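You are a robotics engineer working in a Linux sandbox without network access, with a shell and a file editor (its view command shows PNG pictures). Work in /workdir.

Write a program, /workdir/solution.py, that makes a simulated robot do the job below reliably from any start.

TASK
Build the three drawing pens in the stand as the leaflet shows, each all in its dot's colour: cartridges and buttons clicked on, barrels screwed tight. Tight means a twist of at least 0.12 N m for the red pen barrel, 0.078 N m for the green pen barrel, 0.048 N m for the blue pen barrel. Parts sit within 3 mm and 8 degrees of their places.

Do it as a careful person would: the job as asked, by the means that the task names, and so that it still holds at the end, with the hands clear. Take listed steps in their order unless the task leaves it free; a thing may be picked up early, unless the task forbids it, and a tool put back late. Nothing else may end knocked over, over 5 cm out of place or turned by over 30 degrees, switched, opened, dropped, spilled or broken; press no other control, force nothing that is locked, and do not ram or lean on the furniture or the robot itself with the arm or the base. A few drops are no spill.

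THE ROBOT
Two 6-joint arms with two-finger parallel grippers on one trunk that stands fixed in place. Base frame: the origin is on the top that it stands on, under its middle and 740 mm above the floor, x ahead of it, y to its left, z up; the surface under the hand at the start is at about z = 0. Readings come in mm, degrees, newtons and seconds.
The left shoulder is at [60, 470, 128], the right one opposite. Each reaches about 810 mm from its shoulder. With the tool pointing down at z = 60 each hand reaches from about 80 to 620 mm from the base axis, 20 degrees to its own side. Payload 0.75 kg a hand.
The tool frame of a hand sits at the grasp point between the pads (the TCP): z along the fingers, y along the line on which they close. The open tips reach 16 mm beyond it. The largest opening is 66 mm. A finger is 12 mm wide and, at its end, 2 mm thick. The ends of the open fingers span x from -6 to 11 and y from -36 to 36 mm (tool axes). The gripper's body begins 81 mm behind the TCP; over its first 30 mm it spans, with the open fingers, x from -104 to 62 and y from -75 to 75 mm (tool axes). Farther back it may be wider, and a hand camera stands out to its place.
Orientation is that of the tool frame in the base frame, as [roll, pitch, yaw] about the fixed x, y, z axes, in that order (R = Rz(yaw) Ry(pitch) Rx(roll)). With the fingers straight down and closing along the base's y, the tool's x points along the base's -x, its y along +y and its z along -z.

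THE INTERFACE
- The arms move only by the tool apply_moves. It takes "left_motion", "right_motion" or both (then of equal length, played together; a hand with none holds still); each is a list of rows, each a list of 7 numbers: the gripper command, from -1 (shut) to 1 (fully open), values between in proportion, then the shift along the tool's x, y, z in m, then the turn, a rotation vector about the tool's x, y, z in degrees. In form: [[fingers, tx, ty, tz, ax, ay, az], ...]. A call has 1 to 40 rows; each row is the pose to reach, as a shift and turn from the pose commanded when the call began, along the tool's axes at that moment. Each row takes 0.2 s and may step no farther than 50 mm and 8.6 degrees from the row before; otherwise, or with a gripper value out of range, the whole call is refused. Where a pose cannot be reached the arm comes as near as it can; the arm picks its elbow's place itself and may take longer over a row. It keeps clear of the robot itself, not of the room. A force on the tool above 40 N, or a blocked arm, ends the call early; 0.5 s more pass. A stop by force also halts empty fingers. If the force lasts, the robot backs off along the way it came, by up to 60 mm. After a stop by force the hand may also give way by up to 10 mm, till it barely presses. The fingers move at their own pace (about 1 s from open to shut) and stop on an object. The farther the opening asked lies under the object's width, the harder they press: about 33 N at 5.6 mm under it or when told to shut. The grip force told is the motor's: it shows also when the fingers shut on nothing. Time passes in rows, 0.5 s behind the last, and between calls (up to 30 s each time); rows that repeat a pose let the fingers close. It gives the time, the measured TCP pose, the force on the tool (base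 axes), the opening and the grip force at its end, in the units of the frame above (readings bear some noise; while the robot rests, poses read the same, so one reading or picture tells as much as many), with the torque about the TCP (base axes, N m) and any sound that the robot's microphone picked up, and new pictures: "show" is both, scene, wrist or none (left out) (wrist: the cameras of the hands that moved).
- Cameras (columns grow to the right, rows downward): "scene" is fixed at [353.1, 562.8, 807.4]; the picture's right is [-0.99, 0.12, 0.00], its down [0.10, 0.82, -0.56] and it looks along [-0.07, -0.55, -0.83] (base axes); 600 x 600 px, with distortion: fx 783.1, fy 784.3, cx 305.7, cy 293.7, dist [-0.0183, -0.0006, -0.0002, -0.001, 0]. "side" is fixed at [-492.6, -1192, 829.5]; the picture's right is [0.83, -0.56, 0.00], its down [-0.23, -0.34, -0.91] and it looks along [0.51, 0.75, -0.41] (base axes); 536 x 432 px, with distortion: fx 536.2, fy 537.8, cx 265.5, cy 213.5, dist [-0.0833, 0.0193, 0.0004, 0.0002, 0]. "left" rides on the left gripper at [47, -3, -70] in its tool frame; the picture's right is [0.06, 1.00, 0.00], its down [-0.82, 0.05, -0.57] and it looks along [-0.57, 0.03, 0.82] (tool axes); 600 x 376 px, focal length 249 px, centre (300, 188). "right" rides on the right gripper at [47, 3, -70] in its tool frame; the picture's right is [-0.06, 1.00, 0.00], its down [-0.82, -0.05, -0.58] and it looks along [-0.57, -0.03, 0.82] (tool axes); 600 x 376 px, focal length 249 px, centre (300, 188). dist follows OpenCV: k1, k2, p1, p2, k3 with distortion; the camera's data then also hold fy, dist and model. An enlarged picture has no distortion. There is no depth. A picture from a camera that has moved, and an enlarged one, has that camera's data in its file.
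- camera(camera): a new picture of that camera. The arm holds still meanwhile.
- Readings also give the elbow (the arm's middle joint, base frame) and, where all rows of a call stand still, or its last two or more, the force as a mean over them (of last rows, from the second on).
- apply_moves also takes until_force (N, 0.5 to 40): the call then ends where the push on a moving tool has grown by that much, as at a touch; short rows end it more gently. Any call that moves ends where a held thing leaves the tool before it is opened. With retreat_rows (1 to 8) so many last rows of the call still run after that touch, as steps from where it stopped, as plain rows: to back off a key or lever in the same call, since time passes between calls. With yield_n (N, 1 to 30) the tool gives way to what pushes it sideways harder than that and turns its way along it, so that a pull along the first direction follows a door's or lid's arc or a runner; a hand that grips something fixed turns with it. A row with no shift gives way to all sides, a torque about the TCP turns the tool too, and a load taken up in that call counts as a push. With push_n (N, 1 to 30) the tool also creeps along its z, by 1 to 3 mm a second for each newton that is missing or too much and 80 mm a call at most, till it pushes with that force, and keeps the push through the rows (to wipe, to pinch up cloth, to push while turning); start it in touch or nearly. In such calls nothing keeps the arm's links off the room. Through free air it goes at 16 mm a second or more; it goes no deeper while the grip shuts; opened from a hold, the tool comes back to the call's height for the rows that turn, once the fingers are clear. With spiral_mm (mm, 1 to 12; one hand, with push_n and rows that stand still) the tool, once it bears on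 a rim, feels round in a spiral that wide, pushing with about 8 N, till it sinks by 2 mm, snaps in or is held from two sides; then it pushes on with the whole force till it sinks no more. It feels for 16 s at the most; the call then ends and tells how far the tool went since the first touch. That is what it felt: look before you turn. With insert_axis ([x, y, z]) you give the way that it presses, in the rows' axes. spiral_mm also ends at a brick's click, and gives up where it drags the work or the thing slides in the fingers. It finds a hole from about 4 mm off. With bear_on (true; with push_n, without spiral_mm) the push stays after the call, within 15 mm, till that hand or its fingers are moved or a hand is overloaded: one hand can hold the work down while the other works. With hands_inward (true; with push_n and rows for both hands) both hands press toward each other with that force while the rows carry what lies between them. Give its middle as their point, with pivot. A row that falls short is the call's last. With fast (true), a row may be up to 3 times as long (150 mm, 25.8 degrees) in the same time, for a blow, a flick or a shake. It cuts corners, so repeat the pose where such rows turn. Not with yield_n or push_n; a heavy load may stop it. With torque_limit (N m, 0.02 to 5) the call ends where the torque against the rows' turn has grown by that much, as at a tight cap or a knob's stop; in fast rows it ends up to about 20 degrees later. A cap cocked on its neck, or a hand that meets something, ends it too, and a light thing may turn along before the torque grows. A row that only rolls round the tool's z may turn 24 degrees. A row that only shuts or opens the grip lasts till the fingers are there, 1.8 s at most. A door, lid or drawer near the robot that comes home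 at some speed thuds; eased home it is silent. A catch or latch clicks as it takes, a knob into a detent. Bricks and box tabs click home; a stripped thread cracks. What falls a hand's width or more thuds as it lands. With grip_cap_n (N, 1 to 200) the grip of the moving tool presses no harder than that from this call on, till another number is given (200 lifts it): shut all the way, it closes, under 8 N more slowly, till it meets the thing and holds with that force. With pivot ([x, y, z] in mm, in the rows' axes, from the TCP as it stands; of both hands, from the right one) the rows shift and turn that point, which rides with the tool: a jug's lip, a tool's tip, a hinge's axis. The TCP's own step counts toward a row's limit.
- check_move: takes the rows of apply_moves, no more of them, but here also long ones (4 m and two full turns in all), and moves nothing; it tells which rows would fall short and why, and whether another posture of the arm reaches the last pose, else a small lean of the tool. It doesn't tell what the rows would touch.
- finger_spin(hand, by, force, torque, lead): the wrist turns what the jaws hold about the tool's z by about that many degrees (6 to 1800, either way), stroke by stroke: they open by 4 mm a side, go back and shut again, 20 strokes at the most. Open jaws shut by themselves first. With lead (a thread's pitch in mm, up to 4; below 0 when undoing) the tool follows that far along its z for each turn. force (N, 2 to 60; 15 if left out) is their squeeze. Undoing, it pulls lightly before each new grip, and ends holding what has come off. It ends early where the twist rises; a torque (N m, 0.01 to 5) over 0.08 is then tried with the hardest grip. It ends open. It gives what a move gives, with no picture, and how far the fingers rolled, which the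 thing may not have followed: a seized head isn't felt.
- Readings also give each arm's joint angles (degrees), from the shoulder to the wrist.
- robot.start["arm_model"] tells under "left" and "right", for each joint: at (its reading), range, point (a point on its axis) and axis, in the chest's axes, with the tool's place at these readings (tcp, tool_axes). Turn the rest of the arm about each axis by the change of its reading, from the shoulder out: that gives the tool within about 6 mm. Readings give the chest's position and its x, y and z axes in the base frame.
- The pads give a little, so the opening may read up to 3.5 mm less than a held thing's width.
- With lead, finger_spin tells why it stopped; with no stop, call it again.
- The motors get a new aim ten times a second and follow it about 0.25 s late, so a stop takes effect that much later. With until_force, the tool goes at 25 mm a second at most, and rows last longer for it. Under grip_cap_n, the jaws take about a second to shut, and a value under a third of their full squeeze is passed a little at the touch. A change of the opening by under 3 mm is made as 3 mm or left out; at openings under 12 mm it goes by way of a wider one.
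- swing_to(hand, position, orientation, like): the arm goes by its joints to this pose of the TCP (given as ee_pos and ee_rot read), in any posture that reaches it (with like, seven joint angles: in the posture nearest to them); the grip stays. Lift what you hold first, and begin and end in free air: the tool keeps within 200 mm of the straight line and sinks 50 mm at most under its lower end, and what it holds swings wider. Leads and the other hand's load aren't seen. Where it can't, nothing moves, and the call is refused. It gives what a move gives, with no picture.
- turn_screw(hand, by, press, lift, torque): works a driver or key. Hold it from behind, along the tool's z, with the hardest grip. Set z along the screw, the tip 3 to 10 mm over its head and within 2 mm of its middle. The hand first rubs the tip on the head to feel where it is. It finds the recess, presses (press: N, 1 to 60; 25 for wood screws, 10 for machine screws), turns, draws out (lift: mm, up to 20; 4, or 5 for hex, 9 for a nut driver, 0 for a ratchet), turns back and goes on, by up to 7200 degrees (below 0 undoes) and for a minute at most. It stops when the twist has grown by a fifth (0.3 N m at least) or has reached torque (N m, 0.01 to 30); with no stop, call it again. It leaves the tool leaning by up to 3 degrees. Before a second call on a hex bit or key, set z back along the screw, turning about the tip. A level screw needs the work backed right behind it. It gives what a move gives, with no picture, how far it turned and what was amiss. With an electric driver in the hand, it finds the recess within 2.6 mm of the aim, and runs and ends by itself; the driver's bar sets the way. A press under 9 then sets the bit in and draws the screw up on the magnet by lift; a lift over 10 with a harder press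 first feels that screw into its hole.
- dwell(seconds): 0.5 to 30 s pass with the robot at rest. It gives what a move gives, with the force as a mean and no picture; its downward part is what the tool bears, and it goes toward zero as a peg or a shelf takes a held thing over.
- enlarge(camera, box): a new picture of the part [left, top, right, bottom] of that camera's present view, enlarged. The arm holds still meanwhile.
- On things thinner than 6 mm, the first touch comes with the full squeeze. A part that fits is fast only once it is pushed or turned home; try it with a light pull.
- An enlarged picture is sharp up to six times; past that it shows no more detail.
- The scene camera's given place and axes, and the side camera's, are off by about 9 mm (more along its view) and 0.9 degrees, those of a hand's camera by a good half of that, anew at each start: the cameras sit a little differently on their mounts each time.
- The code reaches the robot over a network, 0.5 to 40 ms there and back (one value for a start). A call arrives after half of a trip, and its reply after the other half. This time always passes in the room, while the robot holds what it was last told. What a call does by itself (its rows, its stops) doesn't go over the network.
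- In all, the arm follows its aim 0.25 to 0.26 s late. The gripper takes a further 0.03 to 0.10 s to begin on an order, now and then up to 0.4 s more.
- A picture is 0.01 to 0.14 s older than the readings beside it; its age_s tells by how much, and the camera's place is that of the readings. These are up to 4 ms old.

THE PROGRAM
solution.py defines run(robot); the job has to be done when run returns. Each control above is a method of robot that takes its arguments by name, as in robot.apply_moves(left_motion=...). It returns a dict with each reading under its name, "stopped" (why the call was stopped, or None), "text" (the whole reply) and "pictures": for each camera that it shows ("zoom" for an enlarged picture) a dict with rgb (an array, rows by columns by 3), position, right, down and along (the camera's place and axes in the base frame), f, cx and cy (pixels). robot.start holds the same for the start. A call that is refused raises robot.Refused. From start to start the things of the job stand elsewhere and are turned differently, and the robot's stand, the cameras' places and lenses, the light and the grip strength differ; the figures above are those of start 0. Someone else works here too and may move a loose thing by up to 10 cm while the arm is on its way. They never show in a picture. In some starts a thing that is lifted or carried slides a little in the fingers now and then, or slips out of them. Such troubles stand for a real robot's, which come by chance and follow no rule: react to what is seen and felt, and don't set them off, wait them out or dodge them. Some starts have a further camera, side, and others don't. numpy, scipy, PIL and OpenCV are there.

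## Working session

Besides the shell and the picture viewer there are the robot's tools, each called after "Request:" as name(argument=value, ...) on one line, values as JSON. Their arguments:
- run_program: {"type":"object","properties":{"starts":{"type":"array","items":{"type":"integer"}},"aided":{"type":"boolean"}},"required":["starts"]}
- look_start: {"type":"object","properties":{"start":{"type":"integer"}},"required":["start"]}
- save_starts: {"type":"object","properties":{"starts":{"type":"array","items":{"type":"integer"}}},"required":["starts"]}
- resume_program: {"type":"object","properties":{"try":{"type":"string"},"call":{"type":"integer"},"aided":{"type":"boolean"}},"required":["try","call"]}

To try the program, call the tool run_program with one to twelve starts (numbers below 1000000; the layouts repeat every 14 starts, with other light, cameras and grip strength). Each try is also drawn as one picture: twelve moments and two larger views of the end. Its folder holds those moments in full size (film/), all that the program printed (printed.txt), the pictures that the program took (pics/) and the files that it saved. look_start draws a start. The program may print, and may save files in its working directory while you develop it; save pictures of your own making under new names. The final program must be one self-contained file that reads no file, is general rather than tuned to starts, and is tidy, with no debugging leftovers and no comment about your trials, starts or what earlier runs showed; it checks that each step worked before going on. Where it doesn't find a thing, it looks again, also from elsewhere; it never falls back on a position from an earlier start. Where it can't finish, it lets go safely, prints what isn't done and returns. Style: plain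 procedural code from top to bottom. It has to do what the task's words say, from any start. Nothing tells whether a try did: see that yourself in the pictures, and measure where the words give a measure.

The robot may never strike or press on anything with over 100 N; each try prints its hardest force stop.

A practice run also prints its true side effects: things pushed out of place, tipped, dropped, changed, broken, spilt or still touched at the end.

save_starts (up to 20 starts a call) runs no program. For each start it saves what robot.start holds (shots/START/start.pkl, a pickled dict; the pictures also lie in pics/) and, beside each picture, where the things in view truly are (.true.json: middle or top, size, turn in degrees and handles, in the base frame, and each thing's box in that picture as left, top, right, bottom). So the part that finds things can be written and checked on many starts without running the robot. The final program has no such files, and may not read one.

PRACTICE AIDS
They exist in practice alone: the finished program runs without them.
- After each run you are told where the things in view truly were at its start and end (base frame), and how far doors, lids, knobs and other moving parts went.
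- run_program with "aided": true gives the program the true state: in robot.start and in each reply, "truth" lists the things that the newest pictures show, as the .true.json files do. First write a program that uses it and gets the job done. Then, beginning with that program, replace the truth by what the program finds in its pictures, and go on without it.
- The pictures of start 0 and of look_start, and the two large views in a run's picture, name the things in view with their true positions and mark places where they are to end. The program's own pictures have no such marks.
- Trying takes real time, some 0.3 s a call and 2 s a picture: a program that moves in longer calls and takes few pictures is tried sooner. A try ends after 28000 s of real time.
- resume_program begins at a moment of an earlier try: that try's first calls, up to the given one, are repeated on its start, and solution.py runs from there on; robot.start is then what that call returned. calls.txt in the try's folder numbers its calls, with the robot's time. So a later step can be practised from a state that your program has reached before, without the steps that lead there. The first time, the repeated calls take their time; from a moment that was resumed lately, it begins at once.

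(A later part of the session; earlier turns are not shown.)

View /workdir/v/a.png

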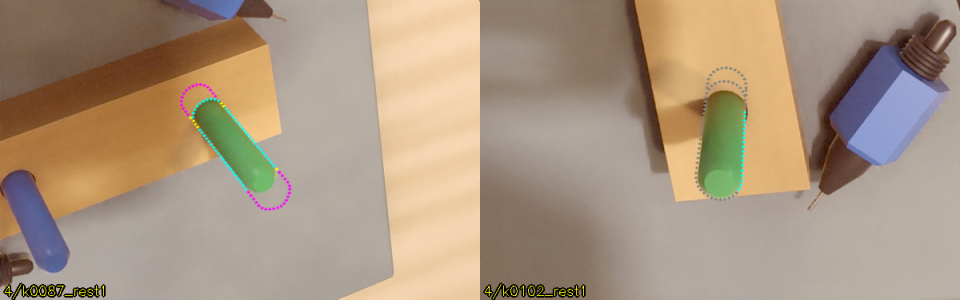

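```bash
cd /workdir && wc -l src/*.py && cat src/a_base.py
```

```text
  385 src/a_base.py
  354 src/b_calib.py
  313 src/c_parts.py
  174 src/e_plan.py
  400 src/f_work.py
   71 src/g_run.py
 1697 total
"""Builds three drawing pens in their stand: nib units, cartridges, barrels, end buttons.

Lengths are in mm and angles in degrees. Poses are 4 x 4 matrices in the stand's frame, whose origin
lies on the table under the stand's middle, with the row of sockets along y. A part's own z runs
from its lower end to its upper end as it is built in.
"""
import itertools
from types import SimpleNamespace as Record

import cv2
import numpy as np
from numpy.linalg import inv, norm
from scipy.optimize import least_squares
from scipy.spatial.transform import Rotation

COLOURS = ("red", "green", "blue")
TIGHT = {"red": 0.12, "green": 0.078, "blue": 0.048}  # N m

# The stand and the board that it is set into.
STAND_TOP, BOARD_TOP, BOARD_BACK = 48.0, 12.0, 155.0
ROWS, SOCKET_X, DOT_X = (60.0, 0.0, -60.0), 8.0, -18.0
RACK_HOLES = [(50, side * y, 16.0) for side in (1, -1) for y in (170, 225, 280)]
FIXTURES = (  # middle x, middle y, half depth, half width, top
    (0, 0, 40, 95, STAND_TOP),
    (50, 225, 15, 75, 30.0), (-50, 225, 15, 75, 38.0), (50, -225, 15, 75, 34.0),
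    *((x, y, 12, 12, 20.0) for x in (-35, 35) for y in (-90, 90)),
    *((-50, y, 4, 4, 16.0) for y in (-170, -225, -280)),
    (0, 0, BOARD_BACK, 340, BOARD_TOP),
    (0, 0, 2000, 2000, 0.0))

# The arms.
JOINT_LOW = np.array([-100, -60, 21, -150, 13, -166])
JOINT_HIGH = np.array([100, 66, 165, 150, 121, 166])
STIFFNESS = np.array([57, 290, 300, 57, 125, 10.4])  # N m for each radian that a joint trails its aim
PARK = np.array([0.0, -15, 95, 0, 95, 0])
FULL_OPENING = 66.0
FINGER_TIP = np.array([8.4, 0.0, 16.0])
PAD_X = 3.2

job = Record()


class Setback(Exception):
    """A step did not work out; it may be tried again."""


# ---------------------------------------------------------------- poses

def frame(shift=(0, 0, 0), turn=(0, 0, 0)):
    pose = np.eye(4)
    pose[:3, :3] = cv2.Rodrigues(np.radians(np.asarray(turn, float)))[0]
    pose[:3, 3] = shift
    return pose


def nudge(six):
    return frame(six[:3], six[3:])


def six_of(pose):
    return np.r_[pose[:3, 3], Rotation.from_matrix(pose[:3, :3]).as_rotvec(degrees=True)]


def spin(angle):
    return frame(turn=(0, 0, angle))


def pitch(angle):
    return frame(turn=(0, angle, 0))


def raised(pose, height):
    return frame((0, 0, height)) @ pose


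def carry(pose, points):
    return np.asarray(points, float) @ pose[:3, :3].T + pose[:3, 3]


def unit(vectors):
    return vectors / (norm(vectors, axis=-1, keepdims=True) + 1e-12)


def angle_between(a, b):
    return np.degrees(np.arccos(np.clip(unit(a) @ unit(b), -1, 1)))


def bearing(vector):
    return np.degrees(np.arctan2(vector[1], vector[0]))


# ---------------------------------------------------------------- kinematics

def make_arm(side):
    """The arm's measures from the robot's own model, with the left arm's joints unmirrored."""
    start = job.robot.start
    model = start["arm_model"][side]
    points = np.array(model["point"])
    upper = points[3] - points[1]
    forward = np.cross(model["axis"][1], (0, 0, 1))
    mirror = np.sign(model["axis"][0][2])
    arm = Record(side=side, shoulder=points[1] + start["chest position"], upper=norm(upper),
                 fore=norm(points[5] - points[3]), hand=norm(model["tcp"] - points[5]),
                 bend=np.degrees(np.arctan2(upper @ forward, upper[2])) - model["at"][1],
                 sign=np.array([mirror, 1, 1, mirror, 1, mirror]),
                 errors=np.zeros(18), base=np.eye(4), sightings=[], tips=None,
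                 grip=FULL_OPENING, held=None)
    read_arm(arm, start)
    arm.aim = arm.q.copy()
    arm.given_mount = inv(motor_pose(arm, arm.q)) @ given_pose(start["pictures"][side])
    arm.mount = arm.given_mount
    return arm


def given_pose(picture):
    pose = frame(picture["position"])
    axes = np.c_[picture["right"], picture["down"], picture["along"]]
    pose[:3, :3] = Rotation.from_matrix(axes).as_matrix()
    return pose


def links(arm, q):
    """Elbow, wrist and tool pose in the robot's base frame."""
    swing = frame(arm.shoulder, (0, 0, q[0]))
    lean, slope = np.radians(q[1] + arm.bend), np.radians(q[1] + q[2])
    elbow = arm.upper * np.array([np.sin(lean), 0, np.cos(lean)])
    wrist = elbow + arm.fore * np.array([np.sin(slope), 0, np.cos(slope)])
    tool = swing @ frame(wrist, (0, q[1] + q[2], 0)) @ spin(q[3]) @ pitch(q[4])
    return carry(swing, elbow), carry(swing, wrist), tool @ frame((0, 0, arm.hand), (0, 0, q[5]))


def motor_pose(arm, q):
    return links(arm, q)[2]


def motor_joints(arm, pose):
    wrist = pose[:3, 3] - arm.hand * pose[:3, 2] - arm.shoulder
    span = norm(wrist)
    cosine = (span ** 2 - arm.upper ** 2 - arm.fore ** 2) / (2 * arm.upper * arm.fore)
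    fold = np.arccos(np.clip(cosine, -1, 1))
    lean = np.arctan2(norm(wrist[:2]), wrist[2]) - np.arctan2(arm.fore * np.sin(fold),
                                                              arm.upper + arm.fore * np.cos(fold))
    q = [bearing(wrist), np.degrees(lean) - arm.bend, np.degrees(fold) + arm.bend]
    rest = (spin(q[0]) @ pitch(q[1] + q[2]))[:3, :3].T @ pose[:3, :3]
    return np.array(q + [bearing(rest[:2, 2]), np.degrees(np.arccos(np.clip(rest[2, 2], -1, 1))),
                         bearing((-rest[2, 0], rest[2, 1]))])


def tool_pose(arm, q=None):
    """Where the tool truly is at these joint readings."""
    return arm.base @ motor_pose(arm, (arm.q if q is None else q) + arm.errors[:6])


def joints_for(arm, pose, margin=0.0):
    """The joint readings that truly bring the tool to the pose, or None if it is out of reach."""
    q = motor_joints(arm, inv(arm.base) @ pose) - arm.errors[:6]
    return q if np.all((q > JOINT_LOW + margin) & (q < JOINT_HIGH - margin)) else None


def read_arm(arm, reply):
    pose = frame(reply[arm.side + "_ee_pos"])
    pose[:3, :3] = Rotation.from_euler("xyz", reply[arm.side + "_ee_rot"], degrees=True).as_matrix()
    q = np.delete(reply[arm.side + "_joint angles"], 2) * arm.sign
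    finer = motor_joints(arm, pose)
    arm.q = finer if np.abs(finer - q).max() < 1.0 else q
    arm.opening = reply[arm.side + "_opening"]
    arm.twist = reply[arm.side + "_moment"][2]


def take_readings(reply):
    job.clicks += any("snap" in line or "click" in line for line in reply["text"].splitlines() if "heard" in line)
    for arm in job.arms:
        read_arm(arm, reply)


def other_arm(arm):
    return job.arms[1] if arm is job.arms[0] else job.arms[0]


# ---------------------------------------------------------------- clearance

def hand_balls():
    """Balls (x, y, z, radius) that cover one shut finger, and those that cover the rest of the hand."""
    finger = []
    for z, radius in ((15.2, 1.2), (12, 2), (8, 2.5), (3, 3), (-3, 3.8), (-11, 5), (-20, 6.5), (-32, 8.5), (-46, 11)):
        edge = 5.2 + 0.39 * (16 - z) - radius
        finger += [(PAD_X + x, radius, z, radius) for x in np.linspace(-edge, edge, 4)]
    finger += [(PAD_X + x, 12, -63, 12) for x in (-11, 11)]
    body = [(x, y, -87, 13) for x in (-26, -7, 13) for y in np.linspace(-63, 63, 9)]
    body += [(35, 0, -85, 8), (50, 0, -82, 12), (-50, 0, -117, 16), (-14, 0, -115, 34)]
    body += [(x, y, z, 20) for x, z in ((-88, -104), (-76, -116)) for y in (-10, 10)]
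    body += [(0, 0, z, 40) for z in (-145, -175, -205)]
    return np.array(finger, float), np.array(body, float)


FINGER_BALLS, BODY_BALLS = hand_balls()


def arm_balls(arm, q, opening, load=None):
    """Balls over the fingers, the hand, the forearm and the load (a part and its pose in the tool)."""
    elbow, wrist, tool = links(arm, q + arm.errors[:6])
    finger = FINGER_BALLS + (0, opening / 2, 0, 0)
    balls = [finger, finger * (1, -1, 1, 1), BODY_BALLS]
    if load is not None:
        shape, in_tool = load[0].shape, load[1]
        heights = np.linspace(shape.low + 3, shape.high - 3, 8)
        balls.append(np.c_[carry(in_tool, np.outer(heights, (0, 0, 1))), np.full(8, shape.radius)])
    balls = np.vstack(balls)
    forearm = carry(arm.base, np.linspace(elbow, wrist, 7)[:-1])
    return np.vstack([np.c_[carry(arm.base @ tool, balls[:, :3]), balls[:, 3]], np.c_[forearm, np.full(6, 36)]])


def leaflet_box():
    return frame((BOARD_BACK + 3, 0, 0), (0, 26, 0)) @ frame((50, 0, 155)), (50, 265, 155)


def boxes_round(shape, pose):
    return [(pose @ frame((0, 0, (low + high) / 2)), (radius, radius, (high - low) / 2))
            for low, high, radius in shape.bounds]


def stack(boxes):
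    return np.array([inv(pose) for pose, _ in boxes]), np.array([half for _, half in boxes], float)


def obstacles(without=(), above=-1.0):
    """Boxes round the fixtures, the leaflet behind the board and every part that is not held."""
    boxes = [(frame((x, y, top - 100)), (dx, dy, 100)) for x, y, dx, dy, top in FIXTURES if top > above]
    boxes.append(leaflet_box())
    for part in job.parts.values():
        if part.pose is not None and not any(part is other for other in without):
            boxes += boxes_round(part.shape, part.pose)
    return stack(boxes)


def gaps(balls, boxes):
    """Each ball's distance from the nearest box."""
    into, half = boxes
    local = balls[:, :3] @ into[:, :3, :3].transpose(0, 2, 1) + into[:, None, :3, 3]
    outside = np.maximum(np.abs(local) - half[:, None], 0)
    return np.sqrt((outside ** 2).sum(2).min(0)) - balls[:, 3]


def gap_between(balls, others):
    balls, others = balls[::2], others[::2]
    apart = norm(balls[:, None, :3] - others[None, :, :3], axis=2)
    return (apart - balls[:, 3:] - others[:, 3]).min()


def floor_at(point):
    return max(top for x, y, dx, dy, top in FIXTURES if abs(point[0] - x) <= dx and abs(point[1] - y) <= dy)


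# ---------------------------------------------------------------- motion

def slack(q):
    """How far each joint's aim has to lead before friction lets the joint follow."""
    return np.array([0.08, np.clip(0.58 + 0.01 * q[1], 0.5, 1.1), 0.5, 0.2, 0.3, 0.2])


def row(arm, step):
    return [2 * arm.grip / FULL_OPENING - 1, *(step[:3] / 1000).tolist(), *step[3:].tolist()]


def send(arm, aims, rest=0, **options):
    """Plays joint aims as rows of the tool, and keeps track of the aim that was last given."""
    aims = list(aims) + [aims[-1]] * rest
    reply = None
    for first in range(0, len(aims), 40):
        chunk = aims[first:first + 40]
        origin = inv(motor_pose(arm, arm.aim))
        steps = [six_of(origin @ motor_pose(arm, aim)) for aim in chunk]
        reply = job.robot.apply_moves(**{arm.side + "_motion": [row(arm, step) for step in steps]}, **options)
        take_readings(reply)
        arm.aim = arm.q.copy() if reply["stopped"] else chunk[-1].copy()
        if reply["stopped"]:
            break
    return reply


def check_hold(arm):
    if arm.held is not None and arm.opening < arm.held[0].shape.radius:
        raise Setback(f"the {arm.held[0].name} left the fingers")


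def in_steps(arm, start, goal, stride, turn=7.0):
    """Joint values from start to goal, so close that the tool steps no farther than stride."""
    samples = [motor_pose(arm, q) for q in np.linspace(start, goal, 7)]
    steps = np.array([six_of(inv(a) @ b) for a, b in zip(samples, samples[1:])])
    count = 6 * max(norm(steps[:, :3], axis=1).max() / stride, norm(steps[:, 3:], axis=1).max() / turn,
                    np.abs(goal - start).max() / 60)
    return list(np.linspace(start, goal, int(count) + 2)[1:])


def follow(arm, path, stride=35.0, rest=0, touching=False, **options):
    """Takes the joints through the path, each aim leading by the joint's slack."""
    aims, here, aim = [], arm.q, arm.aim
    for q in path:
        lead = np.where(np.abs(q - here) > 0.04, np.sign(q - here) * slack(q), aim - here)
        taken_up = here + lead
        if norm(six_of(inv(motor_pose(arm, aim)) @ motor_pose(arm, taken_up))[:3]) > 45 - stride:
            aims += in_steps(arm, aim, taken_up, 35)
        aims += in_steps(arm, taken_up, q + lead, stride, 6.0)
        here, aim = q, q + lead
    reply = send(arm, aims, rest, **options)
    if not touching:
        arm.aim = arm.q + np.clip(arm.aim - arm.q, -1.2 * slack(arm.q) - 0.1, 1.2 * slack(arm.q) + 0.1)
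    check_hold(arm)
    if reply["stopped"] and not touching:
        raise Setback(f"the {arm.side} arm was stopped: {reply['stopped']}")
    return reply


def line_to(arm, goal, start=None, spacing=12.0):
    """Joint values along a straight line of the tool, or None where it is out of reach."""
    start = tool_pose(arm) if start is None else start
    whole = six_of(inv(start) @ goal)
    count = int(max(norm(whole[:3]) / spacing, norm(whole[3:]) / 5)) + 1
    path = [joints_for(arm, start @ nudge(whole * (i + 1) / count), -3.0) for i in range(count)]
    return None if any(q is None for q in path) else path


def slide(arm, goal, stride=12.0, **options):
    path = line_to(arm, goal)
    if path is None:
        raise Setback(f"the {arm.side} arm cannot follow a straight line there")
    return follow(arm, path, stride, **options)


def settle(arm, goal, point=(0, 0, 10), within=0.6, height=1.0, tries=7):
    """Corrects the tool's pose until a point that rides with it is where the goal puts it."""
    for _ in range(tries):
        now = tool_pose(arm)
        miss = carry(goal, point) - carry(now, point)
        if norm(miss[:2]) < within and abs(miss[2]) < height and norm(six_of(inv(now) @ goal)[3:]) < 1.0:
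            return True
        slide(arm, goal)
    return False


def travel(arm, goal, margin=20.0):
    """Goes to joint values through free air, in an arch that is as high as the things below need."""
    if goal is None:
        raise Setback(f"the {arm.side} arm does not reach there")
    boxes = obstacles()
    other = other_arm(arm)
    fellow = arm_balls(other, other.q, other.opening, other.held)
    opening = max(arm.grip, arm.opening)

    def room(q):
        balls = arm_balls(arm, q, opening, arm.held)
        return min(gaps(balls, boxes).min(), gap_between(balls, fellow) - 15)

    start = arm.q
    shares = np.linspace(0, 1, int(np.abs((goal - start) * (3, 3, 3, 1, 1, 0.6)).max() / 6) + 3)
    needed = np.minimum(margin, np.minimum(room(start) + 150 * shares, room(goal) + 150 * (1 - shares)) - 3)
    best = None
    for arch, turn_first in itertools.product((0, 5, 10, 16, 24, 34), (0, 1, -1)):
        ahead = np.outer(turn_first * shares * (1 - shares), (0, 0, 0, 1, 1, 1))
        path = start + (shares[:, None] + ahead) * (goal - start)
        path[:, 1] -= arch * np.sin(np.pi * shares) ** 0.6
        spare = min(room(q) - least for q, least in zip(path[1:-1], needed[1:-1]))
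        if best is None or spare > best[0]:
            best = spare, path
        if spare >= 0:
            break
    if best[0] < -margin / 2:
        raise Setback(f"the {arm.side} arm has no free way")
    follow(arm, list(best[1][1:]), 30.0)
    if np.abs(arm.q - goal).max() > 1.5:
        follow(arm, [goal])
    if np.abs(arm.q - goal).max() > 4:
        raise Setback(f"the {arm.side} arm fell short")


def set_grip(arm, opening):
    arm.grip = opening
    return send(arm, [arm.aim], rest=1)


def park(arm):
    if np.abs(arm.q - PARK).max() > 5:
        travel(arm, PARK)
```

```bash
cd /workdir && cat src/b_calib.py
```

```text
# ---------------------------------------------------------------- pictures

def make_view(picture, pose, hands=None, doubt=1.0):
    """A picture with its camera's pose, the doubt about that pose, and the hands that may be in its way."""
    return Record(rgb=picture["rgb"], f=picture["f"], centre=np.array([picture["cx"], picture["cy"]]),
                  size=np.array(picture["rgb"].shape[1::-1]), pose=pose, doubt=doubt, hands=hands, layers={})


def project(view, points, pose=None):
    pose = view.pose if pose is None else pose
    local = (np.asarray(points, float) - pose[:3, 3]) @ pose[:3, :3]
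    return view.centre + view.f * local[..., :2] / np.maximum(local[..., 2:], 5.0)


def on_level(view, pixels, height):
    """Where the rays through the pixels meet a level plane."""
    flat = (np.asarray(pixels, float) - view.centre) / view.f
    rays = np.concatenate([flat, np.ones_like(flat[..., :1])], -1) @ view.pose[:3, :3].T
    return view.pose[:3, 3] + rays * (height - view.pose[2, 3]) / np.minimum(rays[..., 2:], -0.02)


def in_picture(view, pixels, border=3):
    return np.all((pixels > border) & (pixels < view.size - border), axis=-1)


def sample(image, pixels):
    pixels = np.asarray(pixels, np.float32) - 0.5
    return cv2.remap(image, pixels[..., 0], pixels[..., 1], cv2.INTER_LINEAR, borderMode=cv2.BORDER_REPLICATE)


def layer(view, skin):
    """The picture with its shadows brightened, or one that is higher on a black, pale or coloured skin."""
    if not view.layers:
        view.layers["smooth"] = cv2.GaussianBlur(view.rgb.astype(np.float32), (0, 0), 0.8)
        view.layers["evened"] = 18 * np.sqrt(view.layers["smooth"] + 3)
    if skin not in view.layers:
        rgb = view.layers["smooth"]
        r, g, b = cv2.split(rgb)
        if skin == "black":
            view.layers[skin] = -0.2 * np.log(rgb.max(2) + 12)
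        elif skin == "pale":
            view.layers[skin] = 0.25 * np.log(rgb.min(2) + 12)
        else:
            lead = {"red": np.minimum(r - g, r - 3 * g + 2 * b) - 9, "green": 1.2 * (g - np.maximum(r, b)),
                    "blue": 1.3 * (b - np.maximum(r, g))}[skin]
            view.layers[skin] = np.clip(lead / (r + g + b + 25), 0, 0.3)
    return view.layers[skin]


def blobs(view, colour):
    """The pixels of each patch of the colour, whatever its shade, the largest patch first."""
    count, labels, stats, _ = cv2.connectedComponentsWithStats((layer(view, colour) > 0.11).astype(np.uint8))
    patches = [np.argwhere(labels == i)[:, ::-1] + 0.5 for i in range(1, count) if stats[i, 4] >= 14]
    return sorted(patches, key=len, reverse=True)


def edges_across(view, skin, pixels, normals, width, scale):
    """How far along each normal the sharp step onto the skin lies, and whether there is one within width.

    A glossy part mirrors what lies round it at its rim, so the skin may begin a little behind the step.
    """
    reach, lag = int(2 * width), int(max(scale, 3))
    offsets = np.arange(-reach - 3 * lag, reach + 3 * lag + 1) / 2
    lines = pixels[:, None] + offsets[:, None] * normals[:, None]
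    aside = normals[:, None, ::-1] * (1, -1)
    rgb, on_skin = (sum(sample(layer(view, name), lines + k * aside) for k in (-1, 1)) / 2 for name in ("evened", skin))
    sharp = norm(np.roll(rgb, 2, 1) - np.roll(rgb, -2, 1), axis=2)
    peaks = (sharp >= np.roll(sharp, 1, 1)) & (sharp > np.roll(sharp, -1, 1)) & (sharp > 7)
    gain = sum(np.roll(on_skin, -k * lag, 1) for k in (1, 2, 3)) / 3 - np.roll(on_skin, lag, 1)
    gain = np.where(gain > 0.025, np.minimum(gain, 0.15), 0.02 * (sharp > 14) * (width < 1.6 * scale))
    merit = (peaks * gain * sharp / (sharp + 40))[:, 3 * lag:-3 * lag]
    return offsets[merit.argmax(1) + 3 * lag], merit.max(1) > 0


def steps_across(image, pixels, normals, width):
    """The steepest rise of the image along each normal: how far off it is, and the values either side."""
    offsets = np.arange(-width - 1.5, width + 1.51, 0.25)
    lines = pixels[:, None] + offsets[:, None] * normals[:, None]
    aside = normals[:, None, ::-1] * (1, -1)
    profile = sum(sample(image, lines + k * aside) for k in (-1, 0, 1)) / 3
    rise = profile[:, 8:] - profile[:, :-8]
    peak = np.clip(rise.argmax(1), 2, rise.shape[1] - 3)
    rows = np.arange(len(peak))
    before, top, after = rise[rows, peak - 2], rise[rows, peak], rise[rows, peak + 2]
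    found = offsets[peak + 4] + 0.5 * np.clip((before - after) / (2 * (before - 2 * top + after) - 1e-6), -1, 1)
    low, high = profile[rows, peak - 2], profile[rows, peak + 10]
    return found, low, np.where((top >= before) & (top >= after), high, low)


def box_planes(boxes):
    """Each box as six planes (normal, distance) that it lies behind."""
    into, half = boxes
    return np.concatenate([np.concatenate([side * into[:, :3, :3], (half - side * into[:, :3, 3])[..., None]], 2)
                           for side in (1, -1)], 1)


def hand_planes(tool, opening):
    """The two tapering fingers and the gripper's body, each as six planes."""
    fingers = [[(0, -side, 0, -opening / 2), (0, side, 0.32, opening / 2 + 8.2), (1, 0, 0.39, 15.3),
                (-1, 0, 0.39, 8.9), (0, 0, 1, 16.8), (0, 0, -1, 62)] for side in (1, -1)]
    planes = np.vstack([fingers, box_planes(stack([(frame((-21, 0, -141)), (83, 75, 60))]))])
    normals = planes[..., :3] @ tool[:3, :3].T
    return np.concatenate([normals, planes[..., 3:] + normals @ tool[:3, 3:]], 2)


def blocked(eye, points, solids):
    """Which of the points are hidden from the eye by a solid."""
    room = solids[..., 3] - solids[..., :3] @ eye
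    rate = np.moveaxis(solids[..., :3] @ (points - eye).T, 2, 0) + 1e-9
    crossing = room / rate
    enter = np.where(rate < 0, crossing, 0).max(2)
    leave = np.where(rate > 0, crossing, np.inf).min(2)
    return (enter < np.minimum(leave, 0.996)).any(1)


def snap(*arms):
    """Pictures of the hands' cameras at rest."""
    reply = job.robot.apply_moves(**{arm.side + "_motion": [row(arm, np.zeros(6))] for arm in arms}, show="wrist")
    take_readings(reply)
    hands = np.vstack([hand_planes(tool_pose(arm), arm.opening) for arm in job.arms])
    return [make_view(reply["pictures"][arm.side], tool_pose(arm) @ arm.mount, hands) for arm in arms]


def zoom(camera, view, points, border=8.0):
    """An enlarged picture round the points, from the camera that took the view."""
    pixels = project(view, points)
    shape = view.size / view.size[0]
    pad = border * view.f / norm(np.mean(points, axis=0) - view.pose[:3, 3])
    width = np.clip(((np.ptp(pixels, axis=0) + 2 * pad) / shape).max(), view.size[0] / 6, view.size[0] * 0.9)
    corner = np.clip((pixels.min(0) + pixels.max(0) - width * shape) / 2, 0, view.size - width * shape)
    box = [int(value) for value in (*corner, *(corner + width * shape))]
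    picture = job.robot.enlarge(camera=camera, box=box)["pictures"]["zoom"]
    return make_view(picture, view.pose, view.hands, view.doubt)


# ---------------------------------------------------------------- the stand as a gauge

def stand_edges():
    """Points on the edges of the stand's top, dots and sockets, each with its way toward the white."""
    edges = []
    for y in ROWS:
        for angle in range(0, 360, 15):
            out = spin(angle)[:3, 0]
            edges.append((np.array([DOT_X, y, STAND_TOP]) + 7.95 * out, out))
        for angle, aside in itertools.product(range(30, 390, 60), (-2.5, 0, 2.5)):
            edges.append((carry(frame((SOCKET_X, y, STAND_TOP), (0, 0, angle)), (7.75, aside, 0)), spin(angle)[:3, 0]))
    for side in (1, -1):
        edges += [((40 * side, y, STAND_TOP), (-side, 0, 0)) for y in range(-90, 91, 5)]
        edges += [((x, 95 * side, STAND_TOP), (0, -side, 0)) for x in range(-35, 36, 5)]
    return np.array(edges, float).transpose(1, 0, 2)


STAND_POINTS, STAND_WAYS = stand_edges()
DOTS = np.array([(DOT_X, y, STAND_TOP) for y in ROWS])


def fit_stand(view, guess, spread, widths):
    """The camera's pose from the stand's edges: the pose, its information matrix, and how many edges agree."""
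    white = (view.rgb.min(2).astype(np.float32) / 255) ** 2.2
    along = np.cross(STAND_WAYS, (0, 0, 1))
    change = np.zeros(6)
    for width in widths:
        pose = guess @ nudge(change)
        pixels = project(view, STAND_POINTS, pose)
        normals = unit(project(view, STAND_POINTS + 0.1 * along, pose) - pixels)[:, ::-1] * (1, -1)
        normals *= np.sign(((project(view, STAND_POINTS + 0.1 * STAND_WAYS, pose) - pixels) * normals).sum(1))[:, None]
        found, low, high = steps_across(white, pixels, normals, width)
        seen = in_picture(view, pixels) & (high - low > 0.16 * (high + low) + 0.004)
        if seen.sum() < 25:
            return guess, None, 0
        targets = (pixels + found[:, None] * normals)[seen]

        def misses(six):
            return ((project(view, STAND_POINTS[seen], guess @ nudge(six)) - targets) * normals[seen]).sum(1)

        change, information = robust_fit(misses, change, spread, max(0.35, width / 6))
    return guess @ nudge(change), information, int((np.abs(misses(change)) < 0.5).sum())


def robust_fit(misses, start, spread, scale):
    """Gauss-Newton that discounts outliers and holds the values near zero within their spread."""
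    values = np.array(start, float)
    slopes = np.array([(misses(values + 0.01 * step) - misses(values)) / 0.01 for step in np.eye(len(values))]).T
    for _ in range(8):
        miss = misses(values)
        weights = 1 / (1 + (miss / scale) ** 2) ** 1.5 / (2 * scale) ** 2
        information = slopes.T @ (slopes * weights[:, None])
        values -= np.linalg.solve(information + np.diag(1 / spread ** 2),
                                  slopes.T @ (weights * miss) + values / spread ** 2)
    return values, information


def dot_rows(view):
    """Rows of three patches, one of each colour, that are spaced and sized like the stand's dots."""
    patches = []
    for colour in COLOURS:
        spots = [on_level(view, blob, STAND_TOP) for blob in blobs(view, colour)]
        patches.append([(colour, spot.mean(0)) for spot in spots
                        if np.all(np.abs(spot[:, :2].std(0) - 4) < 2)])
    for trio in itertools.product(*patches):
        for a, b, c in itertools.permutations(trio):
            if abs(norm(a[1] - c[1]) - 120) < 22 and norm(b[1] - (a[1] + c[1]) / 2) < 7:
                yield (a[0], b[0], c[0]), np.array([a[1], b[1], c[1]])


def sight_stand(view, zoomed=1.0):
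    """The camera's pose in the stand's frame from a picture whose own pose may be far off."""
    best = Record(count=0)
    for order, dots in dot_rows(view):
        stand = frame(dots[1], (0, 0, bearing(dots[0] - dots[2]) - 90)) @ frame(-DOTS[1])
        guess, pixels = inv(stand) @ view.pose, project(view, dots)
        spread = np.array([15, 15, 15, 3, 3, 3.0])
        guess = guess @ nudge(least_squares(
            lambda six: np.r_[(project(view, DOTS, guess @ nudge(six)) - pixels).ravel(), six / spread], np.zeros(6)).x)
        pose, information, count = fit_stand(view, guess, spread, np.array([8, 5, 3, 2, 2]) * zoomed)
        if count > best.count:
            best = Record(count=count, pose=pose, information=information, order=order, stand=stand)
    return best if best.count >= 120 else None


def add_sighting(arm, pose, information):
    """Takes a measured pose of the hand's camera into the arm's calibration."""
    doubt = inv(information + np.eye(6) * 1e-3) + np.diag(np.array([0.25, 0.25, 0.25, 0.07, 0.07, 0.07]) ** 2)
    arm.sightings.append((arm.q.copy(), inv(pose), np.linalg.cholesky(inv(doubt)).T))
    del arm.sightings[7:-9]
    calibrate(arm)


def apply_errors(arm, errors):
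    """Errors are the six joint offsets, the shift and turn of the arm's foot, and those of its camera."""
    arm.errors = errors
    arm.base = inv(job.stand) @ frame(arm.shoulder) @ nudge(errors[6:12]) @ frame(-arm.shoulder)
    arm.mount = arm.given_mount @ nudge(errors[12:])


def calibrate(arm):
    spread = np.array([1, 1, 1, 2.5, 2.5, 2.5, 14, 14, 4, 0.6, 0.6, 1.5, 6, 6, 6, 0.5, 0.5, 0.5])

    def misses(errors):
        apply_errors(arm, errors)
        parts = [weight @ six_of(seen @ tool_pose(arm, q) @ arm.mount) for q, seen, weight in arm.sightings]
        if arm.tips is not None:
            view, pixels, points = arm.tips
            parts.append((project(view, points, arm.mount) - pixels).ravel() / 0.4)
        return np.concatenate(parts + [errors / spread])

    apply_errors(arm, least_squares(misses, arm.errors, loss="soft_l1", f_scale=2.0, x_scale=spread, max_nfev=8).x)


def find_finger_tips(arm, views):
    """The open fingers are what stays dark in all of the hand's pictures; their tips place the camera."""
    bright = np.max([view.rgb.mean(2) for view in views], axis=0).astype(np.float32)
    bright = cv2.resize(bright, None, fx=4, fy=4, interpolation=cv2.INTER_CUBIC)
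    points = np.array([FINGER_TIP + (0, side * (arm.opening / 2 + 1.8) + 0.4 * arm.sign[0], 0) for side in (-1, 1)])
    pixels = []
    for expected in project(views[0], points, arm.mount):
        left, top = (4 * (expected - 28)).astype(int)
        window = bright[top:top + 224, left:left + 224]
        dark = window < (np.percentile(window, 8) + np.median(window[:40])) / 2
        labels = cv2.connectedComponents(dark.astype(np.uint8))[1]
        if not dark[-1].any():
            return
        finger = np.argwhere(labels == np.bincount(labels[-1][dark[-1]]).argmax())[:, ::-1]
        end = finger[finger[:, 1] < finger[:, 1].min() + 8]
        pixels.append(((end[:, 0].min() + end[:, 0].max() + 1) / 2 + left, end[:, 1].mean() - 4 + top))
    arm.tips = views[0], np.array(pixels) / 4, points
    calibrate(arm)


def gauge(arm, view):
    """Places a picture of the hand's camera by the stand, where enough of that shows."""
    spread = np.array([1.5, 1.5, 1.5, 0.4, 0.4, 0.4])
    pose, information, count = fit_stand(view, view.pose, spread, (4, 2.5, 2))
    if count >= 70:
        add_sighting(arm, pose, information)
        view.pose, view.doubt = pose, 0.3


def look_at(arms, *targets):
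    """For each set of points, an enlarged picture from each of the hands."""
    views = snap(*arms)
    for arm, view in zip(arms, views):
        gauge(arm, view)
    return [[zoom(arm.side, view, points, 12.0) for arm, view in zip(arms, views)] for points in targets]


# ---------------------------------------------------------------- places to look from

def viewpoints(arm, point, distance, margin=25.0):
    """Joint values from which the hand's camera sees the point past the fingers, with the way that it looks."""
    ray = arm.mount[:3, :3] @ unit(np.array([0, -0.36, 1]))
    ahead = frame(-arm.mount[:3, 3] - distance * ray)
    out = bearing(point - carry(arm.base, arm.shoulder))
    boxes = obstacles()
    found = []
    for swing, tilt, roll in itertools.product((0, -35, 35, -70, 70), (-20, 0, 15, 30, 45, 60), range(-150, 151, 30)):
        pose = frame(point, (0, 0, out + swing)) @ pitch(180 - tilt) @ spin(roll) @ ahead
        q = joints_for(arm, pose, 4.0)
        if q is not None and abs(q[3]) < 100 and gaps(arm_balls(arm, q, arm.grip), boxes).min() > margin:
            found.append((q, pose[:3, :3] @ ray))
    return found


def effort(arm, q):
    return np.abs((q - arm.q) * (2, 2, 2, 1, 1, 1)).max() / 100


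def find_stand():
    """Finds the stand in the fixed cameras, or else with the hands from high above the table."""
    def cameras():
        for name in set(job.robot.start["pictures"]) & {"scene"}:
            rows, columns = job.robot.start["pictures"][name]["rgb"].shape[:2]
            picture = job.robot.enlarge(camera=name, box=[2, 2, columns - 2, rows - 2])["pictures"]["zoom"]
            yield make_view(picture, given_pose(picture))
        for swing, arm in itertools.product((45, 25, 65), job.arms):
            follow(arm, [np.array([swing * arm.sign[0], -20, 85, 0, 105, 0])])
            yield snap(arm)[0]
            follow(arm, [PARK])

    for view in cameras():
        sighting = sight_stand(view)
        if sighting is not None:
            job.stand, job.order = sighting.stand, sighting.order
            for arm in job.arms:
                apply_errors(arm, np.zeros(18))
            return
    raise Setback("the stand is not to be seen")


def learn_arm(arm):
    """Looks at the stand from very different postures to learn where the hand truly is."""
    views, visited = [], []
    for distance in (300, 230, 190, 230, 170, 260, 170, 200, 200, 200, 200):
        if len(arm.sightings) >= 7:
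            break
        options = [q for q, way in viewpoints(arm, np.array([0, 0, STAND_TOP]), distance, 45.0)
                   if way[2] < -0.6 and tool_pose(arm, q)[2, 3] > 125]
        if not options:
            continue
        goal = max(options, key=lambda q: min([norm((q - seen) * (2, 1, 1, 1, 1, 0.45)) for seen in visited],
                                              default=0) - 12 * effort(arm, q))
        visited.append(goal)
        travel(arm, goal, 45.0)
        view = snap(arm)[0]
        views.append(view)
        sighting = sight_stand(view)
        if sighting is not None:
            view.pose = sighting.pose
            add_sighting(arm, sighting.pose, sighting.information)
    if len(arm.sightings) < 4:
        raise Setback(f"the {arm.side} hand's camera does not make out the stand")
    find_finger_tips(arm, views)
```

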